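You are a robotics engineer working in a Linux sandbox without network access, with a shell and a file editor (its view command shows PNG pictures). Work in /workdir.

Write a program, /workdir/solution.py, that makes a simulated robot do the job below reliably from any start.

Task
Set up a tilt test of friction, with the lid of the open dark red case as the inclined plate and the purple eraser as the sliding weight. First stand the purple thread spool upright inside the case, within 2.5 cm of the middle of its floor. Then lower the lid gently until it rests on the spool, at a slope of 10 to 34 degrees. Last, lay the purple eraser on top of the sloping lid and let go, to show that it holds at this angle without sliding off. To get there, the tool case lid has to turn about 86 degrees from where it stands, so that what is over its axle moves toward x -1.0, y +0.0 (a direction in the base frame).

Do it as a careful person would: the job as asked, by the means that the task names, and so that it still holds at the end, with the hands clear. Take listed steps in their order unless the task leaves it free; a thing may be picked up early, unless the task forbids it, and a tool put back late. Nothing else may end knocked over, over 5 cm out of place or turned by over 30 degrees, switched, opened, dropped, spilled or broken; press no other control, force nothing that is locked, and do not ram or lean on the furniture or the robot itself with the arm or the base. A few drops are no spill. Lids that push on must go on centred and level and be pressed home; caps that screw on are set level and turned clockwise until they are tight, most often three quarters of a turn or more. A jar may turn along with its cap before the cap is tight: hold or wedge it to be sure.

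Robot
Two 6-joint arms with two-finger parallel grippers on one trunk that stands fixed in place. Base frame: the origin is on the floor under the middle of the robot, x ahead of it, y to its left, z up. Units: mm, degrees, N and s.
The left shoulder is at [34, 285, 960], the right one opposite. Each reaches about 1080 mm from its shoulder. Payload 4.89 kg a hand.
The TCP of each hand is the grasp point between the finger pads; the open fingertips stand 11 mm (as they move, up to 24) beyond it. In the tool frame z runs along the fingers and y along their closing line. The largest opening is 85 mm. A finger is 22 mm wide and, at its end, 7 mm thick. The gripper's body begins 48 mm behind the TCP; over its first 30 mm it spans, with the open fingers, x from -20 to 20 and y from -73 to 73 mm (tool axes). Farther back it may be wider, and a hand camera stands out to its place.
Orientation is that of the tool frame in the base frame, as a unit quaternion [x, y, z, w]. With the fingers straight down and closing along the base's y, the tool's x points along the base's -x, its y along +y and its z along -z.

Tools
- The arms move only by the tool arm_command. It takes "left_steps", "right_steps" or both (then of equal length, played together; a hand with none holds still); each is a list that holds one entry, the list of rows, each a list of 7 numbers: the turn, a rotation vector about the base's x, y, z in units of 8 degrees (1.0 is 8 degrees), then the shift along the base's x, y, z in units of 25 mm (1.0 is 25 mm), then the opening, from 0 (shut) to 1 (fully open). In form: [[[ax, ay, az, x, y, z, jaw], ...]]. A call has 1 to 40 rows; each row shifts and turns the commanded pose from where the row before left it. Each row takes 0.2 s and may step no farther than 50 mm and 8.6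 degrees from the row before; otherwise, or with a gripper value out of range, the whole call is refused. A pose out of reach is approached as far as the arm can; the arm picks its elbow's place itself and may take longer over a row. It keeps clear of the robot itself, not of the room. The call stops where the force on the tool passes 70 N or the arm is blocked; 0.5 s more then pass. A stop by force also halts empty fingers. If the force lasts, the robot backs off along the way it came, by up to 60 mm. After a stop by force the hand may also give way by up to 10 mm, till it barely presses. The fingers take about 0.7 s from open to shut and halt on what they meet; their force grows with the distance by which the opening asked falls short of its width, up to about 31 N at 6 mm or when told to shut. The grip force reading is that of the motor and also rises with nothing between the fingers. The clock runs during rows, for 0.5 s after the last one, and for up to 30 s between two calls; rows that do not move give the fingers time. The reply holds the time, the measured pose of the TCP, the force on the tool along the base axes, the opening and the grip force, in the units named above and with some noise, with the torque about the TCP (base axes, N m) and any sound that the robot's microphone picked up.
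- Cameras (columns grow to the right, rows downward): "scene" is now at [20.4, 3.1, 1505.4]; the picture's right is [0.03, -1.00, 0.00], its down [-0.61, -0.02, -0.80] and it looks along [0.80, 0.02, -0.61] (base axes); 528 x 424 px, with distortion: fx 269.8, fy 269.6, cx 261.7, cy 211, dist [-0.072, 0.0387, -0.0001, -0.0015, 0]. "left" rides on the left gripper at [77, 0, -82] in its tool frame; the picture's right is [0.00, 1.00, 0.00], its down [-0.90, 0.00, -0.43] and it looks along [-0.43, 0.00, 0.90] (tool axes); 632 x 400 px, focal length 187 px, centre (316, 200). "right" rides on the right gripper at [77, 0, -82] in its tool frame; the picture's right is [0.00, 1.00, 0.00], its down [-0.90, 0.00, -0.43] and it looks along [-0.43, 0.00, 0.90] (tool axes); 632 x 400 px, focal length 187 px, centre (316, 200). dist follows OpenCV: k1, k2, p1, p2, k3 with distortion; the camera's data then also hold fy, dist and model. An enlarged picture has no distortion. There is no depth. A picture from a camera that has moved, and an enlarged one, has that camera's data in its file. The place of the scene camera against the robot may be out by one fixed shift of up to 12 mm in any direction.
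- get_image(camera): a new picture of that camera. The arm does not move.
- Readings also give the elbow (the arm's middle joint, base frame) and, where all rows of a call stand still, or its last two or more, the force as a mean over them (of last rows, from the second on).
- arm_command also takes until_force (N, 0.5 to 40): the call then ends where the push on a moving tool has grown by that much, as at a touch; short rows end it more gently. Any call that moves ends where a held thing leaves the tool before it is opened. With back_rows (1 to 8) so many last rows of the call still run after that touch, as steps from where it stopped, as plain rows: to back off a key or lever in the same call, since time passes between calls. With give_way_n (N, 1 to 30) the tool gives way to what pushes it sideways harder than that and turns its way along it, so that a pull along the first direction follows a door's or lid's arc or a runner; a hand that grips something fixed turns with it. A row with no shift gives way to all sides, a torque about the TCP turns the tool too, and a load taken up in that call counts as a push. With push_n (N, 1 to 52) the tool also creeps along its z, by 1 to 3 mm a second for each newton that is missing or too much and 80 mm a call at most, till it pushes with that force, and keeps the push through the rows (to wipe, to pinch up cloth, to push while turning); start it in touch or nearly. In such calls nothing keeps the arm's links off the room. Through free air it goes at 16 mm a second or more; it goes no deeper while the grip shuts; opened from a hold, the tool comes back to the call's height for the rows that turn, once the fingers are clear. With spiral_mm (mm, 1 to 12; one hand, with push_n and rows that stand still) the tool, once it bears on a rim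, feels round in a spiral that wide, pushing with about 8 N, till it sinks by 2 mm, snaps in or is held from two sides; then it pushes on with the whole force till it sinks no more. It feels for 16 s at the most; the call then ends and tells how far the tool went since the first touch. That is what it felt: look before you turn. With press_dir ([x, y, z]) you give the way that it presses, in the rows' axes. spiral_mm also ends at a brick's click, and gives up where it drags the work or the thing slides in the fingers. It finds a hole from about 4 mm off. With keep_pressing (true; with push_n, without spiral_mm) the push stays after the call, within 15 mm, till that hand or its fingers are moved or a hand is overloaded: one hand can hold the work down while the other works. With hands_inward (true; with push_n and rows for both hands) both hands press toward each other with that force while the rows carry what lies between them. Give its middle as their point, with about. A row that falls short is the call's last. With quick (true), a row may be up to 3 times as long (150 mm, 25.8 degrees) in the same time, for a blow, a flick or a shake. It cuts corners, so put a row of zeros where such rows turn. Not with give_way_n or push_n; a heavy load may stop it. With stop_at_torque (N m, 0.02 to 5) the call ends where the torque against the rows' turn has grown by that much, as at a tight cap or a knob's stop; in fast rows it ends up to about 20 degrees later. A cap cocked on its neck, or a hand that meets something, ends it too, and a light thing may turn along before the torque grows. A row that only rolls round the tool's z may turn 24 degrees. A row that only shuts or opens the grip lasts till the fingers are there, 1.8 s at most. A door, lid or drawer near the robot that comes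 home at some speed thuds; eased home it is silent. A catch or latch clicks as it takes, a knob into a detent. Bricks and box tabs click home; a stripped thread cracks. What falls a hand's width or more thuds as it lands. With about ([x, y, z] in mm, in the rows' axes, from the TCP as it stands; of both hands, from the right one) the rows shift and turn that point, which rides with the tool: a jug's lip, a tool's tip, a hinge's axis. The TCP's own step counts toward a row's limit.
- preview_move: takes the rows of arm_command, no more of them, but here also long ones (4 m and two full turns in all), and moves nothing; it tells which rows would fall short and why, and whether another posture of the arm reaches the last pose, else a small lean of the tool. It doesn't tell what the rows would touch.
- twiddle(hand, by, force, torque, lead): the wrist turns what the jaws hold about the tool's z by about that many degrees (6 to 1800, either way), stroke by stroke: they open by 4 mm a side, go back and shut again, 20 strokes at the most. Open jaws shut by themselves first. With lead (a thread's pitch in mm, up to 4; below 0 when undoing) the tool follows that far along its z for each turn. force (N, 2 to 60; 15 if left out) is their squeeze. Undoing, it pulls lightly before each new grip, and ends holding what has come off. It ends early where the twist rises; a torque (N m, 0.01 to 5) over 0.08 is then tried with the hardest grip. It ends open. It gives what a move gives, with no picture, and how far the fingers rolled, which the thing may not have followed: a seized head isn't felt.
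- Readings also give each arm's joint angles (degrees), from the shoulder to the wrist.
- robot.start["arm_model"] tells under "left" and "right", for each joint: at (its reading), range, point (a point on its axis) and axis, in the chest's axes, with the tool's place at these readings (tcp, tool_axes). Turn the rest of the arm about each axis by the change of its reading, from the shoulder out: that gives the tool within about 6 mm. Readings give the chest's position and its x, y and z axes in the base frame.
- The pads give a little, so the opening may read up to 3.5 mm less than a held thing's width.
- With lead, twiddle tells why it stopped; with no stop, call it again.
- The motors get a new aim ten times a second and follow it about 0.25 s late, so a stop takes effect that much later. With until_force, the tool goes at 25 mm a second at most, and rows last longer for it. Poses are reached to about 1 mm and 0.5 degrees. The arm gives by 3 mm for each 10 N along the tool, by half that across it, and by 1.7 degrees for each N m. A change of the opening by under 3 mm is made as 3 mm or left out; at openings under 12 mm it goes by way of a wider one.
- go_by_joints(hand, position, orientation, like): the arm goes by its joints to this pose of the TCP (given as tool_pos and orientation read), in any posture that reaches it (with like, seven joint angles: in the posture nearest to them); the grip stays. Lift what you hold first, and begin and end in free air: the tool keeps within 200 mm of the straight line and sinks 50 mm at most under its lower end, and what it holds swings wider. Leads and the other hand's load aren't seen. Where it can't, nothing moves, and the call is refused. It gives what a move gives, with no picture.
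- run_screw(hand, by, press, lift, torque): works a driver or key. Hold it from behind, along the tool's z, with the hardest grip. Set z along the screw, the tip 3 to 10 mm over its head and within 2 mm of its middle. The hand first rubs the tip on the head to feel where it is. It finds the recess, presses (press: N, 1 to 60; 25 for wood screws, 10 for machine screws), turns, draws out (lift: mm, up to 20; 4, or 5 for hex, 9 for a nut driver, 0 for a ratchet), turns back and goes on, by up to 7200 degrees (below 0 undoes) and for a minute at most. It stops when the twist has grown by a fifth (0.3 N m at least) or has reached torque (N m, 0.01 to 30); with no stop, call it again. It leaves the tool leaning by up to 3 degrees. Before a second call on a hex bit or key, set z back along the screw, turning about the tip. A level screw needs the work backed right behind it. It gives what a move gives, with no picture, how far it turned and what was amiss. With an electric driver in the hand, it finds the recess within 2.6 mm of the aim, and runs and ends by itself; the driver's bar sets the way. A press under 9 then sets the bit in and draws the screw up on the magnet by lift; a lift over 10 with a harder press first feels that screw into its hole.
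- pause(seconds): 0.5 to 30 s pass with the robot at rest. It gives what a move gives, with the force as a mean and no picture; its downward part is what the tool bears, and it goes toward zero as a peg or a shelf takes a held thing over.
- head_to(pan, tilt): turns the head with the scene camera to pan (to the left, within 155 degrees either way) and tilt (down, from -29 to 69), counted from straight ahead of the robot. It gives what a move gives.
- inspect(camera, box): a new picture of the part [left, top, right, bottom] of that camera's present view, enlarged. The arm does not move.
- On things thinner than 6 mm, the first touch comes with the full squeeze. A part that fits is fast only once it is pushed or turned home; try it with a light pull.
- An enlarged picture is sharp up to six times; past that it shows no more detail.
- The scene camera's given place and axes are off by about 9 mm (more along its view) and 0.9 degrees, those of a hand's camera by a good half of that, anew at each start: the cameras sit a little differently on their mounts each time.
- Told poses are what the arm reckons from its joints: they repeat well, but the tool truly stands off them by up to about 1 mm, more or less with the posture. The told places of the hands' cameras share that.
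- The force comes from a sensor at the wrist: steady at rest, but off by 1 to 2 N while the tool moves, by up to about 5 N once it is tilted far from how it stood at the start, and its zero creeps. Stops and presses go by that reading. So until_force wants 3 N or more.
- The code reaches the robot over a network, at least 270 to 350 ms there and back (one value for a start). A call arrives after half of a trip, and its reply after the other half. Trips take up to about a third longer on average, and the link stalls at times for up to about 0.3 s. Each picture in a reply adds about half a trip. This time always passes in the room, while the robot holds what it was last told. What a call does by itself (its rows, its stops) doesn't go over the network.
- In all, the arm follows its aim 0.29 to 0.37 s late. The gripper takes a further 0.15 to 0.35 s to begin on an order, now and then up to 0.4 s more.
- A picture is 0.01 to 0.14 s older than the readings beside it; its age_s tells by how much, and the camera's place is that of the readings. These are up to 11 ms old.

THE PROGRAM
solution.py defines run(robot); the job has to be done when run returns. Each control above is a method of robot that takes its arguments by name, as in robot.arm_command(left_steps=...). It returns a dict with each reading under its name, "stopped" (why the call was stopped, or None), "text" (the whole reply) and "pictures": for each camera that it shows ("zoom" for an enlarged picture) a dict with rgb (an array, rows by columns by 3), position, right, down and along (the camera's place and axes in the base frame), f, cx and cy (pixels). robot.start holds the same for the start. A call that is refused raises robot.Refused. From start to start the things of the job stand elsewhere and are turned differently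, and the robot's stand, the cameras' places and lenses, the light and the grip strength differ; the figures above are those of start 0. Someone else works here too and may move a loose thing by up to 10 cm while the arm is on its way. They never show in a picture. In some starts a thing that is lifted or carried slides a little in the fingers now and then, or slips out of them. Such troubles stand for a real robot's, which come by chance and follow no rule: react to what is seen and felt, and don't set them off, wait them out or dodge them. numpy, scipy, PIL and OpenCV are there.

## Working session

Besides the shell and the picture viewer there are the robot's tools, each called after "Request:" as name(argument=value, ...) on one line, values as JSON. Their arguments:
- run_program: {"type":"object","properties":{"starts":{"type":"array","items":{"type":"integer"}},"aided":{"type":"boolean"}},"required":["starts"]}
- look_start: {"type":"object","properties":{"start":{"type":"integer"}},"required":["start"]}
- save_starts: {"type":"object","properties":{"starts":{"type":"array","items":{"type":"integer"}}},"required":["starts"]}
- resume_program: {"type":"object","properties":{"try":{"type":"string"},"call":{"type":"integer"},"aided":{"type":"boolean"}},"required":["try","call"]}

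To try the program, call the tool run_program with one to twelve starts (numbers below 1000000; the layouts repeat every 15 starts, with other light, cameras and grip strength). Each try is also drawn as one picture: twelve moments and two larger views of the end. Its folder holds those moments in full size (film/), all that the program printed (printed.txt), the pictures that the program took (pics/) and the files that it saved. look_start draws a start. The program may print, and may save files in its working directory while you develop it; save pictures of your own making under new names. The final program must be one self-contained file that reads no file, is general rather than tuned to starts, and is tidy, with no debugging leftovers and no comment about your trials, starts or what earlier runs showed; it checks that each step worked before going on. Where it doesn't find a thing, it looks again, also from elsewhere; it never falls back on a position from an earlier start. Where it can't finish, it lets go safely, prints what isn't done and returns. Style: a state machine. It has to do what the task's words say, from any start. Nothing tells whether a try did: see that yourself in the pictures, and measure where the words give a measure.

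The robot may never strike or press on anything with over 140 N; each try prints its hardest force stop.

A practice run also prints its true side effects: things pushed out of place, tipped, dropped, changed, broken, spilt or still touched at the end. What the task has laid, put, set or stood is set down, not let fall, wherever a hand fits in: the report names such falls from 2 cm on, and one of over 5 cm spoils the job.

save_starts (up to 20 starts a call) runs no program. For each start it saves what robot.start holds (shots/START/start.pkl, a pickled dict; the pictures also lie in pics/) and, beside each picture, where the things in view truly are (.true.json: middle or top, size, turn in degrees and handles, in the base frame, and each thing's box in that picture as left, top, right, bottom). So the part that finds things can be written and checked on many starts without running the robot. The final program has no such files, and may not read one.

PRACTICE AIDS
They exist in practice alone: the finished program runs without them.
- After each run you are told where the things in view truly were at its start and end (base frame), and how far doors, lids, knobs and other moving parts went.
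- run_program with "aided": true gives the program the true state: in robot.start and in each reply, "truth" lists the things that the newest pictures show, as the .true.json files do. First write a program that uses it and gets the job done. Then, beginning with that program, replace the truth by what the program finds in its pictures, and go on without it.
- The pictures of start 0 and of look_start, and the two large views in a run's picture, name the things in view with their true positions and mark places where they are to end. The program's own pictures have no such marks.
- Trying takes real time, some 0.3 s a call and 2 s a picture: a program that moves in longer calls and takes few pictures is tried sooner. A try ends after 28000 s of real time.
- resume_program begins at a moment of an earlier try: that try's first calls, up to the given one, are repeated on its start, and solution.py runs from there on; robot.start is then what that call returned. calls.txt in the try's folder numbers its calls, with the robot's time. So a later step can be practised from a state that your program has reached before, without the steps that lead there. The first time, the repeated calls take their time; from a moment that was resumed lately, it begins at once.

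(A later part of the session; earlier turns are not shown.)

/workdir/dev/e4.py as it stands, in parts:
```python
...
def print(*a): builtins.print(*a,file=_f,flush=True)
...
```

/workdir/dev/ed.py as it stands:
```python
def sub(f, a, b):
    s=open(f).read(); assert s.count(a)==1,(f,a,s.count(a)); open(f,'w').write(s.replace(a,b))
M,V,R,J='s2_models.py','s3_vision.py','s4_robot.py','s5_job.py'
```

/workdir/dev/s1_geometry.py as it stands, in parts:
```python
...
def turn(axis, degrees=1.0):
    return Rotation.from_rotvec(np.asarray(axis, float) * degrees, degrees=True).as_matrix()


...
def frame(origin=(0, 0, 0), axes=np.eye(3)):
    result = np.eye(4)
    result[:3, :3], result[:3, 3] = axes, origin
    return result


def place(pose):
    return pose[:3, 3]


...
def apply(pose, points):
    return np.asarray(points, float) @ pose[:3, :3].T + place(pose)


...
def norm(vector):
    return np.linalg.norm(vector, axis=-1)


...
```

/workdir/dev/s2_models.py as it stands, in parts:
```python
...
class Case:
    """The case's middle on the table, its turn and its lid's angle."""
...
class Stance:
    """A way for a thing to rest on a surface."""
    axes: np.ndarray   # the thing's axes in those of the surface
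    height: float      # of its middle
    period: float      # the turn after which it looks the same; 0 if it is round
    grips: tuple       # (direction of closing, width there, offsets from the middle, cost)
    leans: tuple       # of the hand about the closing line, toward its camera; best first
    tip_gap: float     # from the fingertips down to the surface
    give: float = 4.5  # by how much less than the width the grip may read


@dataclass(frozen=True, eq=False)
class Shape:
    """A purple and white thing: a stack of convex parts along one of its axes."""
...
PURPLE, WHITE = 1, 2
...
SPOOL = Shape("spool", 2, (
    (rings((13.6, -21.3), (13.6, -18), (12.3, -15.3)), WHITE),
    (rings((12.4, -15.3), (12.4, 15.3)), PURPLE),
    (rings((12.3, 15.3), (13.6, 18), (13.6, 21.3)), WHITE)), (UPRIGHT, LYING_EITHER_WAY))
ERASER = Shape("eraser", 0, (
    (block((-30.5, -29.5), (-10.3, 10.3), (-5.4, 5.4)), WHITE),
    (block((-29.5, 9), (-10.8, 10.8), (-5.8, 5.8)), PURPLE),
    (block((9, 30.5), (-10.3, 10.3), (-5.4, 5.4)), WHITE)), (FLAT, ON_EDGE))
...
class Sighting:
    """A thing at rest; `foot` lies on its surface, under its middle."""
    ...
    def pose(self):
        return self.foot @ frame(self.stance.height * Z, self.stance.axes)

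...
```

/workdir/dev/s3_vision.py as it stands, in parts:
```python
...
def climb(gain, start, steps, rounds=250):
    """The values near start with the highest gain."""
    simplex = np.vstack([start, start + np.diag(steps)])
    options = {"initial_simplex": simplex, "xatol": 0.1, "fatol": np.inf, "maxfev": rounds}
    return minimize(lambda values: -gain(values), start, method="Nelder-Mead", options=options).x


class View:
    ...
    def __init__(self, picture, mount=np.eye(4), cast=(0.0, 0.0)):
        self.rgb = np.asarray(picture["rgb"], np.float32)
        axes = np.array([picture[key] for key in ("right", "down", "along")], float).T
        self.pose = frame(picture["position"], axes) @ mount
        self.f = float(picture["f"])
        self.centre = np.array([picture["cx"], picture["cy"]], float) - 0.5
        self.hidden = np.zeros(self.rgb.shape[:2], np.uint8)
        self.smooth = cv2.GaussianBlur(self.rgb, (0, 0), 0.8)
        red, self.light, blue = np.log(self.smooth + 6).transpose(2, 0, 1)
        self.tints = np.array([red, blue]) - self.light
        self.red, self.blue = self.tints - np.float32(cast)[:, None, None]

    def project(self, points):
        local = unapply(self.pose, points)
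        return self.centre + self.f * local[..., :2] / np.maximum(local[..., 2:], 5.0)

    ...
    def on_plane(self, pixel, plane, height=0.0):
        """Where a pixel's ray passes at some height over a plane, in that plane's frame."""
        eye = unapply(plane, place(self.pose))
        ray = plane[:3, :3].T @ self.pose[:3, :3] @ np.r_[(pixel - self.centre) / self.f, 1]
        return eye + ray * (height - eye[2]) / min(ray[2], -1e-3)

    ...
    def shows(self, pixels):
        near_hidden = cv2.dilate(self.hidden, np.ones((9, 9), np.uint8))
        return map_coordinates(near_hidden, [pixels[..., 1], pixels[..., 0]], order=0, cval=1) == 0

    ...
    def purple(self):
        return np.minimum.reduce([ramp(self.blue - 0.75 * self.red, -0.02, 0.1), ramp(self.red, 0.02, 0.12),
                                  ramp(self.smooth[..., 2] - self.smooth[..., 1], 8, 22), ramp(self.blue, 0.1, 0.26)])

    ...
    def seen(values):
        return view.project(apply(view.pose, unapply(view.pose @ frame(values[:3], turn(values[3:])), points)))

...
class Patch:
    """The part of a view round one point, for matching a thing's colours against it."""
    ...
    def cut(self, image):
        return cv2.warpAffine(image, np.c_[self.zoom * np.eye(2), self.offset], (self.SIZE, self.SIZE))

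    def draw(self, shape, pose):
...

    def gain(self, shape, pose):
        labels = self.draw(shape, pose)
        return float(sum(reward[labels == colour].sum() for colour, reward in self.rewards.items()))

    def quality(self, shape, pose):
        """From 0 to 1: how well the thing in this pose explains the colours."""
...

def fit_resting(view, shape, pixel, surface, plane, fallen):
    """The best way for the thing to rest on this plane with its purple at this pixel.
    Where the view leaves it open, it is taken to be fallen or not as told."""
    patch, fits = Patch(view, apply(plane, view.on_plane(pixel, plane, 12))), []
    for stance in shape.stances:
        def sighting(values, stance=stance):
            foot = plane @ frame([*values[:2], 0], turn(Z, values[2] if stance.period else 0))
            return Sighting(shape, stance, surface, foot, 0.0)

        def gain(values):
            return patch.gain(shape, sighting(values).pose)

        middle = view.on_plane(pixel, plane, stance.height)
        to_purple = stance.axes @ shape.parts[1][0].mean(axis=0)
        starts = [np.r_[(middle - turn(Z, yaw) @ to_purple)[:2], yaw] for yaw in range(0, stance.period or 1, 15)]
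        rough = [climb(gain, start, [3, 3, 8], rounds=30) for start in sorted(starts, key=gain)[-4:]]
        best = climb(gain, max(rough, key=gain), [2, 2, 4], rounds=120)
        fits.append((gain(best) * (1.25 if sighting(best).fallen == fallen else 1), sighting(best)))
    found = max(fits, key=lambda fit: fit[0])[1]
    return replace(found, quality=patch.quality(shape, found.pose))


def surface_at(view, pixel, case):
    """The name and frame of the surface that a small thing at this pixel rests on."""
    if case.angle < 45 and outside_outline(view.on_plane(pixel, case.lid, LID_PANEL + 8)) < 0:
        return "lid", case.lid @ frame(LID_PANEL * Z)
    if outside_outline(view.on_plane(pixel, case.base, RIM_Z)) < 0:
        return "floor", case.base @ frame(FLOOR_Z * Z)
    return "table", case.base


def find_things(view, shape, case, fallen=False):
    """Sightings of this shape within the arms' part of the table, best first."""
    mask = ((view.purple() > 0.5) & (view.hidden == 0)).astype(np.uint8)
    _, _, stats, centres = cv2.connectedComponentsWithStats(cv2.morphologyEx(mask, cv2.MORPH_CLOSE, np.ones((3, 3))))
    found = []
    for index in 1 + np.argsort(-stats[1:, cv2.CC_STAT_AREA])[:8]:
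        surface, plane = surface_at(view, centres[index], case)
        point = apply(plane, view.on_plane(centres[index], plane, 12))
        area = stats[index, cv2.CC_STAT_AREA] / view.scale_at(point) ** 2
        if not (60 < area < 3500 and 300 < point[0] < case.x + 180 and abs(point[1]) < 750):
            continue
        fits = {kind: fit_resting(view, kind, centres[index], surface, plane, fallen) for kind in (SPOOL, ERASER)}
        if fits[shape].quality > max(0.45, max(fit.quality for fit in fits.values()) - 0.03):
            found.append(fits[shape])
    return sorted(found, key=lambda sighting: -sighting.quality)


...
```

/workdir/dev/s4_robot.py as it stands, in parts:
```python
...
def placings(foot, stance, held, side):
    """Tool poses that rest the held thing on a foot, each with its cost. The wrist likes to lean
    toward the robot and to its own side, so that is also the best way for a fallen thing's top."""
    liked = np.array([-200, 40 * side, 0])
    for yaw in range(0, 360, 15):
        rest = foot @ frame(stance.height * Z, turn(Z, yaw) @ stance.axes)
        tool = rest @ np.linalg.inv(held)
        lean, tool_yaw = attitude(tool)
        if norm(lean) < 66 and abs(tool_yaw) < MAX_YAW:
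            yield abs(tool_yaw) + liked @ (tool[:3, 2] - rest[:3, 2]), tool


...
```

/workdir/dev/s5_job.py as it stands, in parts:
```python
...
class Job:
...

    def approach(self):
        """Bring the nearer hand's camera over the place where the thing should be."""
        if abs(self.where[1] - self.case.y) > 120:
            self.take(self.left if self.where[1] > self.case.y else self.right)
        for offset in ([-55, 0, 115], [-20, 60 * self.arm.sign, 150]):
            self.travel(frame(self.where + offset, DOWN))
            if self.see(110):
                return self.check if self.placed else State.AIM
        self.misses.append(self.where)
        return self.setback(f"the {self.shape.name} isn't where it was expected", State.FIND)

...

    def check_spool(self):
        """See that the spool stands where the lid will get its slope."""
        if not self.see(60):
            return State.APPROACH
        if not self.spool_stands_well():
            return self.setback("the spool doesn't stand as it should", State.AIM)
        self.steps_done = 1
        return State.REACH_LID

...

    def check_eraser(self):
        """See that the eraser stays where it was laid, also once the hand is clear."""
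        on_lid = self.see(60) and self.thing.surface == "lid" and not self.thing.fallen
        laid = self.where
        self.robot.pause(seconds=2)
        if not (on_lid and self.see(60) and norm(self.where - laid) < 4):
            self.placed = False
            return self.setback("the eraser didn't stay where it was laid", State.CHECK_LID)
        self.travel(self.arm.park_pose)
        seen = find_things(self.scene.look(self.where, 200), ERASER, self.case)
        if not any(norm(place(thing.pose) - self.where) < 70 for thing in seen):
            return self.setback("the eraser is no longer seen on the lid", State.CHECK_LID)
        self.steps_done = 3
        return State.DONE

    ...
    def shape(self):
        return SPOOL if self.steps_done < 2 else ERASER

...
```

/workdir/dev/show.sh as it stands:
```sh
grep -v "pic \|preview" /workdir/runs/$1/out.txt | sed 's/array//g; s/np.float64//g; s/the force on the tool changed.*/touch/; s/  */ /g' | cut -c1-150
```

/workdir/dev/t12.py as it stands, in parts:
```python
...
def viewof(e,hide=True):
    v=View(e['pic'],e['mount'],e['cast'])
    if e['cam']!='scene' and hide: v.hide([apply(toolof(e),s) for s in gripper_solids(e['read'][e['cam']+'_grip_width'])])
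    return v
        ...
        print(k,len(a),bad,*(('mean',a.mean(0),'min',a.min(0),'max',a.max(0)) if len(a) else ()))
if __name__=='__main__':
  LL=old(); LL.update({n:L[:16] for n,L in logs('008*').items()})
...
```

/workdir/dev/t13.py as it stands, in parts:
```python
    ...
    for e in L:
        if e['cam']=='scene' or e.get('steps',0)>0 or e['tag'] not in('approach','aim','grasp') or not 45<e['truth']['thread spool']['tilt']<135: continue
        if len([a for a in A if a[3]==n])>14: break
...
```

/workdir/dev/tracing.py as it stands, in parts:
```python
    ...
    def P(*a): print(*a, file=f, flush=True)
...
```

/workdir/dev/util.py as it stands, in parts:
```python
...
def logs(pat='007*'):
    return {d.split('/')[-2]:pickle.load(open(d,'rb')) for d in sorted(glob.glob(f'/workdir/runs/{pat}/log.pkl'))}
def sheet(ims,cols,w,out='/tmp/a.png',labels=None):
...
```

View /tmp/a.png

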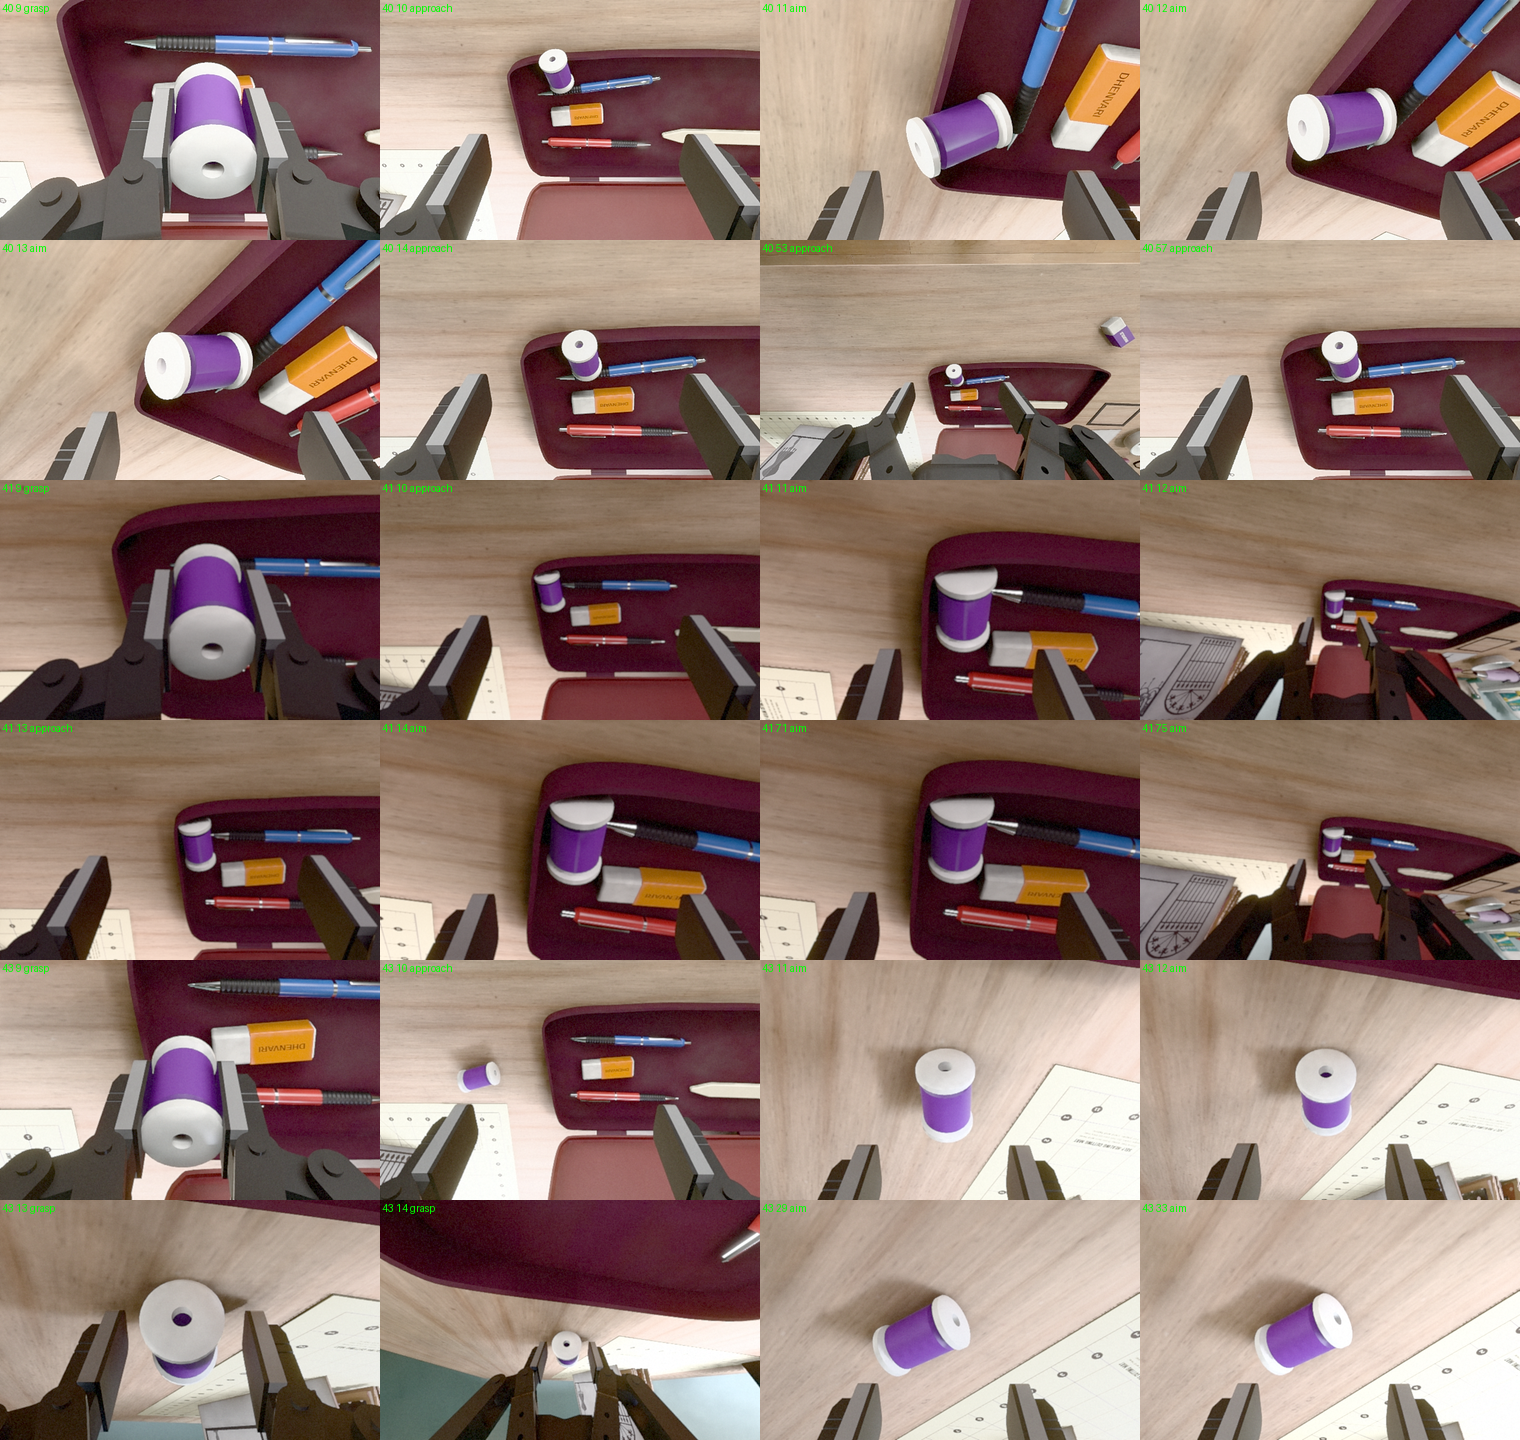

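```bash
cd /workdir; bash dev/show.sh 016_start43 > /tmp/o; n=$(grep -n 'slipped' /tmp/o | head -1| cut -d: -f1); sed -n "$((n+1)),+46p" /tmp/o; echo; grep -m1 -A2 'find_things.*floor' runs/016_start40/out.txt | cut -c1-200 | head -1; cd dev; cat > t15.py <<'F'
from t12 import *
I=[];N=[]
for r,ks in [(a.split(':')[0],map(int,a.split(':')[1].split(','))) for a in sys.argv[1:]]:
    L=logs(r)[r]
    for k in ks:
        e=L[k]; v=viewof(e); sh=SPOOL if e['steps']<2 else ERASER; p=np.array(e['truth']['thread spool' if sh is SPOOL else 'eraser']['centre']); P=Patch(v,p)
        F=find_things(v,sh,Case(*e['case'])); im=P.cut(v.rgb).astype('uint8'); m=(np.dstack([P.purple,P.white,1-P.shown])*255).astype('uint8')
        if F:
            lab=P.draw(sh,F[0].pose); ed=cv2.morphologyEx(lab,cv2.MORPH_GRADIENT,np.ones((2,2)))>0; im[ed]=(0,255,0)
        I+=[np.hstack([im,m])]; N+=['%s %d %s'%(r,k,F and round(F[0].quality,2))]; print(r,k,e['cast'].round(2).tolist())
sheet(I,3,480,labels=N)
F
python t15.py 016_start41:10,11,14 016_start43:13,29,33
```

```text
APPROACH
 right 7 t 47.2 [645.1, -205.0, 956.0] F [0.4, -0.2, -0.4] w 84.8 
 find_things ([(([ 733.5, -313.4, 773.3]), 'table', 1, 107, 0.93)], ([734.0, -314.0, 774.0], 17.0, 90, None))
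 tell_ends (False, ([-0.3, 1. , 0. ]))
AIM
 right 16 t 52.4 [725.9, -287.9, 845.1] F [1.6, -2.0, -0.5] w 46.8 
 find_things ([(([ 734.2, -314.8, 773.3]), 'table', 1, 108, 0.93)], ([734.0, -314.0, 774.0], 17.0, 90, None))
 tell_ends (True, ([-0.3, 1. , 0. ]))
AIM
 right 5 t 55.8 [721.8, -275.6, 837.8] F [2.0, -2.4, -1.6] w 46.8 
 find_things ([(([ 734.5, -316.1, 773.3]), 'table', 1, 107, 0.88)], ([734.0, -314.0, 774.0], 17.0, 90, None))
 tell_ends (True, ([-0.3, 1. , 0. ]))
GRASP
 right 13 t 60.3 [732.4, -308.3, 787.2] F [1.4, -1.4, -1.1] w 46.8 
 find_things ([], ([734.0, -314.0, 774.0], 17.0, 90, None))
 find_things ([], ([734.0, -314.0, 774.0], 17.0, 90, None))
 right 2 t 63.5 [732.6, -308.0, 788.2] F [1.9, -1.4, 1.7] w 16.8 
PUT_BACK
 right 22 t 66.4 [708.1, -325.5, 833.0] F [1.8, -0.4, -0.5] w 0.0 stopped in row 9 (right hand): the held thing left the tool; the commanded pose is n
 !! the spool slipped out of the fingers
APPROACH
 right 19 t 71.1 [658.5, -327.0, 931.9] F [-1.1, -0.5, -0.2] w 85.2 
 find_things ([(([ 714.1, -394. , 773.3]), 'table', 1, 76, 0.93)], ([713.0, -394.0, 774.0], -14.0, 90, None))
 tell_ends (False, ([0.2, 1. , 0. ]))
AIM
 right 16 t 76.2 [708.0, -419.9, 843.8] F [-1.2, 0.0, 0.2] w 47.2 
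 find_things ([(([ 722.3, -386.7, 773.3]), 'table', 1, 128, 0.67)], ([713.0, -394.0, 774.0], -14.0, 90, None))
 tell_ends (False, ([-0.6, 0.8, 0. ]))
AIM
 right 25 t 83.5 [705.6, -367.1, 843.9] F [0.9, -1.0, -0.3] w 47.2 
 find_things ([(([ 714.6, -394.7, 773.3]), 'table', 1, 76, 0.96)], ([713.0, -394.0, 774.0], -14.0, 90, None))
 tell_ends (False, ([0.3, 1. , 0. ]))
AIM
 right 25 t 90.8 [707.5, -419.6, 844.4] F [-1.5, 0.6, 0.3] w 47.2 
 find_things ([(([ 722.6, -387.1, 773.3]), 'table', 1, 128, 0.66)], ([713.0, -394.0, 774.0], -14.0, 90, None))
 tell_ends (False, ([-0.6, 0.8, 0. ]))
AIM
 right 25 t 98.1 [708.1, -366.4, 844.1] F [1.3, -1.7, -0.9] w 47.2 
 find_things ([(([ 714.5, -394.6, 773.3]), 'table', 1, 75, 0.95)], ([713.0, -394.0, 774.0], -14.0, 90, None))
 tell_ends (False, ([0.3, 1. , 0. ]))
AIM
 right 25 t 105.4 [707.9, -419.5, 844.0] F [-1.1, 1.0, 0.6] w 47.2 
 find_things ([(([ 723. , -386.1, 773.3]), 'table', 1, 130, 0.66)], ([713.0, -394.0, 774.0], -14.0, 90, None))
 tell_ends (False, ([-0.6, 0.8, 0. ]))
AIM
 right 25 t 112.7 [705.9, -366.9, 843.8] F [0.5, -1.5, -1.0] w 47.2 
 find_things ([(([ 714.8, -394.6, 773.3]), 'table', 1, 75, 0.96)], ([713.0, -394.0, 774.0], -14.0, 90, None))

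    find_things ([(array([ 761.3, -128.1,  776.3]), 'floor', 1, 15, 0.57)], ([759.0, -128.0, 785.0], 105.0, 61, None))
016_start41 10 [0.14, -0.17]
016_start41 11 [0.14, -0.17]
016_start41 14 [0.14, -0.17]
016_start43 13 [0.0, -0.02]
016_start43 29 [0.0, -0.02]
016_start43 33 [0.0, -0.02]
```

View /tmp/a.png

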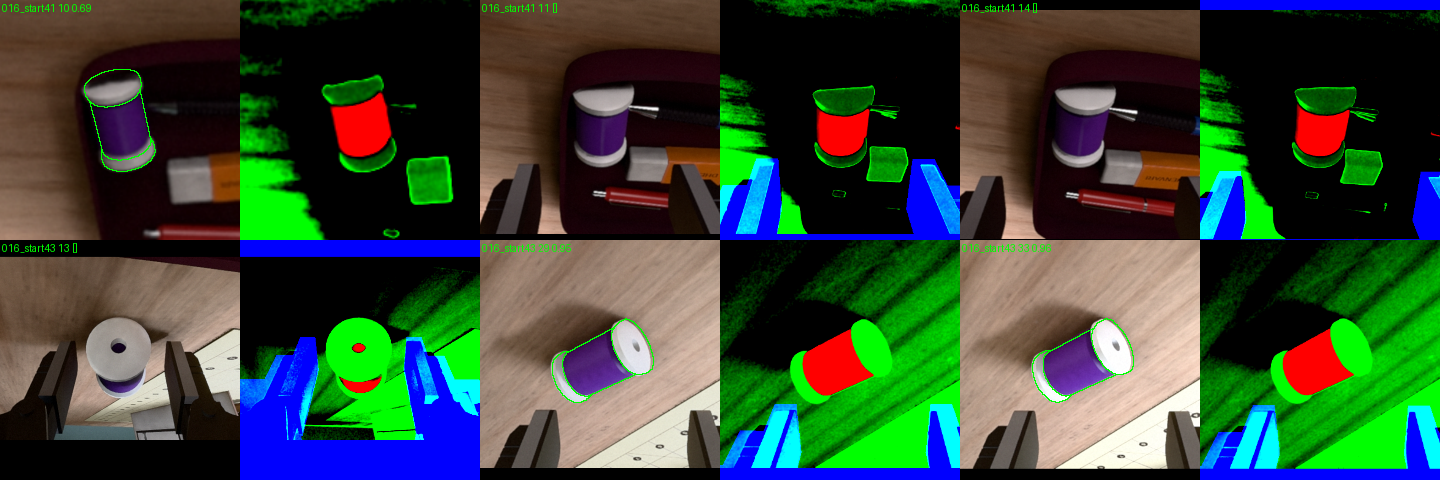

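```bash
cd /workdir/dev; python - <<'F'
from ed import *
s=open(V).read(); a=s.index('def fit_resting'); b=s.index('def surface_at')
s=s[:a]+'''def fit_stance(patch, shape, stance, pixel, plane, dropped):
    """The foot of a thing that rests on a plane with its purple at this pixel, and that fit's gain.
    A dropped thing may be propped up at a slant, and then so is its foot."""
    def foot(values):
        x, y, yaw, *slant = values
        axes = turn(Z, yaw if stance.period else 0) @ turn([*slant, 0], dropped)
        height = -np.min(shape.corners @ (axes @ stance.axes)[2])
        return plane @ frame([x, y, height], axes) @ frame(-stance.height * Z)

    def gain(values):
        return patch.gain(shape, stance.on(foot(values))) - 8 * norm(values[3:])

    def centred(values):
        drawn = patch.purple_middle(shape, stance.on(foot(values)))
        return values + np.r_[middle - patch.view.on_plane(drawn, plane, stance.height), 0, 0]

    middle = patch.view.on_plane(pixel, plane, stance.height)
    slants = ((0, 0), (28, 0), (-28, 0), (0, 28), (0, -28)) if dropped else ((0, 0),)
    starts = [centred(np.r_[middle[:2], yaw, slant]) for yaw in range(0, stance.period or 1, 15) for slant in slants]
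    steps = np.array([3, 3, 8, 8, 8])
    rough = [climb(gain, start, steps, rounds=40) for start in sorted(starts, key=gain)[-3:]]
    best = climb(gain, max(rough, key=gain), -steps / 2, rounds=160)
    return foot(best), gain(best)


def fit_resting(view, shape, pixel, case, fallen, dropped):
    """The best way for the thing to rest with its purple at this pixel.
    Where the view leaves it open, it is taken to be fallen or not as told."""
    surface, plane = surface_at(view, pixel, case)
    patch, fits = Patch(view, apply(plane, view.on_plane(pixel, plane, 12))), []
    for stance in shape.stances:
        foot, gain = fit_stance(patch, shape, stance, pixel, plane, dropped)
        thing = Sighting(shape, stance, surface, foot, patch.quality(shape, stance.on(foot)))
        fits.append((gain + 0.25 * abs(gain) * (thing.fallen == fallen), thing))
    return max(fits, key=lambda fit: fit[0])[1]


'''+s[b:]
open('s3_new.py','w').write(s)
V='s3_new.py'
sub(V,'''    def gain(self, shape, pose):''','''    def purple_middle(self, shape, pose):
        """The pixel of the view round which the thing would show its purple."""
        sums = cv2.moments((self.draw(shape, pose) == PURPLE).astype(np.uint8))
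        return (np.array([sums["m10"], sums["m01"]]) / max(sums["m00"], 1) - self.offset) / self.zoom

    def gain(self, shape, pose):''')
sub(V,'case, fallen=False):','case, fallen=False, dropped=False):')
sub(V,'centres[index], surface, plane, fallen) for','centres[index], case, fallen, dropped) for')
sub(V,'''        x, y, yaw, *slant = values
        axes = turn(Z, yaw if stance.period else 0) @ turn([*slant, 0], dropped)
''','''        x, y, yaw, *slant = values
        axes = turn(Z, yaw if stance.period else 0) @ (turn([*slant, 0]) if dropped else np.eye(3))
''')
sub(V,'''return values + np.r_[middle - patch.view.on_plane(drawn, plane, stance.height), 0, 0]''','''return np.r_[(2 * middle - patch.view.on_plane(drawn, plane, stance.height))[:2], values[2:]]''')
sub(V,'else ((0, 0),)','else ((),)')
sub(V,'steps = np.array([3, 3, 8, 8, 8])','steps = np.array([3, 3, 8, 8, 8])[:len(starts[0])]')
sub(M,'''    give: float = 4.5  # by how much less than the width the grip may read
''','''    give: float = 4.5  # by how much less than the width the grip may read

    def on(self, foot):
        return foot @ frame(self.height * Z, self.axes)
''')
sub(M,'return self.foot @ frame(self.stance.height * Z, self.stance.axes)','return self.stance.on(self.foot)')
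sub(R,'rest = foot @ frame(stance.height * Z, turn(Z, yaw) @ stance.axes)','rest = stance.on(foot @ frame(axes=turn(Z, yaw)))')
F
cp s3_vision.py s3_old.py; mv s3_new.py s3_vision.py
cat > t16.py <<'F'
from t12 import *
from multiprocessing import Pool
cv2.setNumThreads(1)
def one(n):
    L=logs(n)[n]; out=[]; seen=set()
    for k,e in enumerate(L):
        if e['cam']=='scene' or e['tag'] not in('approach','aim','grasp','check_spool','check_eraser'): continue
        key=tuple(np.round(np.array(e['pic']['position'])/6))+(round(e['pic']['f']/100),)
        if key in seen: continue
        seen.add(key)
        sh=SPOOL if e['steps']<2 else ERASER; t=e['truth']['thread spool' if sh is SPOOL else 'eraser']; v=viewof(e)
        px=v.project(np.array(t['centre']))
        if not v.shows(px[None])[0]: continue
        for dr in (False,True):
            t0=time.time(); F=find_things(v,sh,Case(*e['case']),45<t['tilt']<135 and e['tag']!='approach',dr); dt=time.time()-t0
            if not F: out.append((n,k,e['tag'],sh.name,dr,t['tilt'],99,99,0,dt)); continue
            tilt=np.degrees(np.arccos(abs(F[0].pose[2,2]))); tt=min(t['tilt'],180-t['tilt'])
            out.append((n,k,e['tag'],sh.name,dr,t['tilt'],round(float(norm(place(F[0].pose)-t['centre'])),1),round(float(tilt-tt)),round(F[0].quality,2),dt))
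    return out
if __name__=='__main__':
    names=[d.split('/')[-2] for d in sorted(glob.glob('/workdir/runs/%s/log.pkl'%sys.argv[1]))]
    A=sum(Pool(6).map(one,names),[])
    for dr in (False,True):
        for nm in ('spool','eraser'):
            B=[a for a in A if a[4]==dr and a[3]==nm]; E=np.array([a[6:] for a in B])
            print(dr,nm,len(B),'pos',np.percentile(E[:,0],[50,90]),'tilt',np.percentile(abs(E[:,1]),[50,90]),'t',E[:,3].mean().round(2))
            print('   ',' '.join('%s:%d%s(t%d e%s dt%s q%s)'%(a[0].replace('_start','/'),a[1],a[2][:3],*a[5:9]) for a in B if a[6]>5.5 or abs(a[7])>10)[:1300])
F
nproc; time OMP_NUM_THREADS=1 python t16.py '01[0456]*'
```

```text
2/workdir/dev/t16.py:17: RuntimeWarning: invalid value encountered in arccos
  tilt=np.degrees(np.arccos(abs(F[0].pose[2,2]))); tt=min(t['tilt'],180-t['tilt'])
/workdir/dev/t16.py:17: RuntimeWarning: invalid value encountered in arccos
  tilt=np.degrees(np.arccos(abs(F[0].pose[2,2]))); tt=min(t['tilt'],180-t['tilt'])
/workdir/dev/t16.py:17: RuntimeWarning: invalid value encountered in arccos
  tilt=np.degrees(np.arccos(abs(F[0].pose[2,2]))); tt=min(t['tilt'],180-t['tilt'])
multiprocessing.pool.RemoteTraceback: 
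"""
Traceback (most recent call last):
  File "/workdir/dev/t16.py", line 18, in one
    out.append((n,k,e['tag'],sh.name,dr,t['tilt'],round(float(norm(place(F[0].pose)-t['centre'])),1),round(float(tilt-tt)),round(F[0].quality,2),dt))
                                                                                                     ~~~~~^^^^^^^^^^^^^^^^
ValueError: cannot convert float NaN to integer
"""

The above exception was the direct cause of the following exception:

Traceback (most recent call last):
  File "/workdir/dev/t16.py", line 22, in <module>
    A=sum(Pool(6).map(one,names),[])
          ~~~~~~~~~~~^^^^^^^^^^^
ValueError: cannot convert float NaN to integer

real	1m8.210s
user	2m9.590s
sys	0m2.067s
```

```bash
cd /workdir/dev; sed -i 's/np.arccos(abs(F\[0\].pose\[2,2\]))/np.arccos(min(1,abs(F[0].pose[2,2])))/; s/Pool(6)/Pool(2)/' t16.py; time OMP_NUM_THREADS=1 python t16.py '01[0456]*'
```

```text
False spool 205 pos [ 1.6 12.4] tilt [ 0. 29.] t 0.16
    015/34:20gra(t90 e99 dt99 q0) 015/34:21gra(t90 e99 dt99 q0) 016/32:13gra(t90 e99 dt99 q0) 016/40:9gra(t0 e76.1 dt90 q0.57) 016/40:10app(t61 e9.4 dt29 q0.58) 016/40:11aim(t61 e12.5 dt29 q0.78) 016/40:12aim(t61 e12.5 dt29 q0.72) 016/40:13aim(t61 e12.6 dt29 q0.66) 016/40:14app(t61 e99 dt99 q0) 016/40:15app(t61 e99 dt99 q0) 016/40:16app(t61 e9.7 dt29 q0.55) 016/40:17aim(t61 e12.5 dt29 q0.76) 016/40:22aim(t61 e12.4 dt29 q0.75) 016/40:27aim(t61 e12.2 dt29 q0.77) 016/40:33aim(t61 e12.7 dt29 q0.76) 016/40:34aim(t61 e13.5 dt29 q0.6) 016/40:35aim(t61 e13.1 dt29 q0.78) 016/40:36aim(t61 e12.4 dt29 q0.68) 016/40:40aim(t61 e12.4 dt29 q0.76) 016/41:9gra(t0 e76.2 dt90 q0.53) 016/42:9gra(t0 e71.8 dt90 q0.59) 016/43:9gra(t0 e99 dt99 q0) 016/43:13gra(t90 e7.7 dt0 q0.65) 016/43:14gra(t90 e6.7 dt0 q0.7) 016/43:16aim(t90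 e12.3 dt0 q0.67) 016/44:9gra(t0 e76.1 dt90 q0.51) 016/44:24gra(t90 e99 dt99 q0) 016/44:25gra(t90 e99 dt99 q0)
False eraser 111 pos [1.8 3.2] tilt [0. 1.] t 0.15
    014/32:34gra(t0 e99 dt99 q0) 015/30:37gra(t1 e31.7 dt-1 q0.7) 015/34:43gra(t0 e99 dt99 q0) 016/32:35gra(t10 e99 dt99 q0) 016/42:27gra(t8 e99 dt99 q0) 016/44:45gra(t13 e32.7 dt-1 q0.72)
True spool 205 pos [1.6 3.5] tilt [2.  6.2] t 0.31
    015/34:10app(t90 e4.9 dt-11 q0.86) 015/34:20gra(t90 e99 dt99 q0) 015/34:21gra(t90 e99 dt99 q0) 016/32:12gra(t90 e99 dt99 q0) 016/32:13gra(t90 e99 dt99 q0) 016/40:9gra(t0 e64.3 dt25 q0.67) 016/41:7aim(t0 e99 dt99 q0) 016/41:9gra(t0 e71.7 dt80 q0.53) 016/42:9gra(t0 e61.4 dt21 q0.67) 016/43:9gra(t0 e66.2 dt29 q0.68) 016/43:13gra(t90 e99 dt99 q0) 016/43:14gra(t90 e99 dt99 q0) 016/43:16aim(t90 e99 dt99 q0) 016/44:9gra(t0 e99 dt99 q0) 016/44:24gra(t90 e99 dt99 q0) 016/44:25gra(t90 e99 dt99 q0)
True eraser 111 pos [2.3 4.2] tilt [1. 3.] t 0.29
    014/32:34gra(t0 e24.2 dt15 q0.86) 015/30:37gra(t1 e22.2 dt17 q0.86) 015/34:43gra(t0 e43.6 dt21 q0.66) 015/34:45app(t90 e0.9 dt-63 q0.88) 016/32:35gra(t10 e27.5 dt-2 q0.8) 016/42:27gra(t8 e25.5 dt9 q0.85) 016/44:45gra(t13 e28.6 dt-7 q0.85)
real	1m26.785s
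user	2m25.119s
sys	0m2.439s
```

```bash
cd /workdir/dev; python t15.py 016_start41:7,11 016_start43:16 015_start34:10,20,45
```

```text
016_start41 7 [0.14, -0.17]
016_start41 11 [0.14, -0.17]
016_start43 16 [0.0, -0.02]
015_start34 10 [0.0, 0.01]
015_start34 20 [0.0, 0.01]
015_start34 45 [0.04, -0.03]
```

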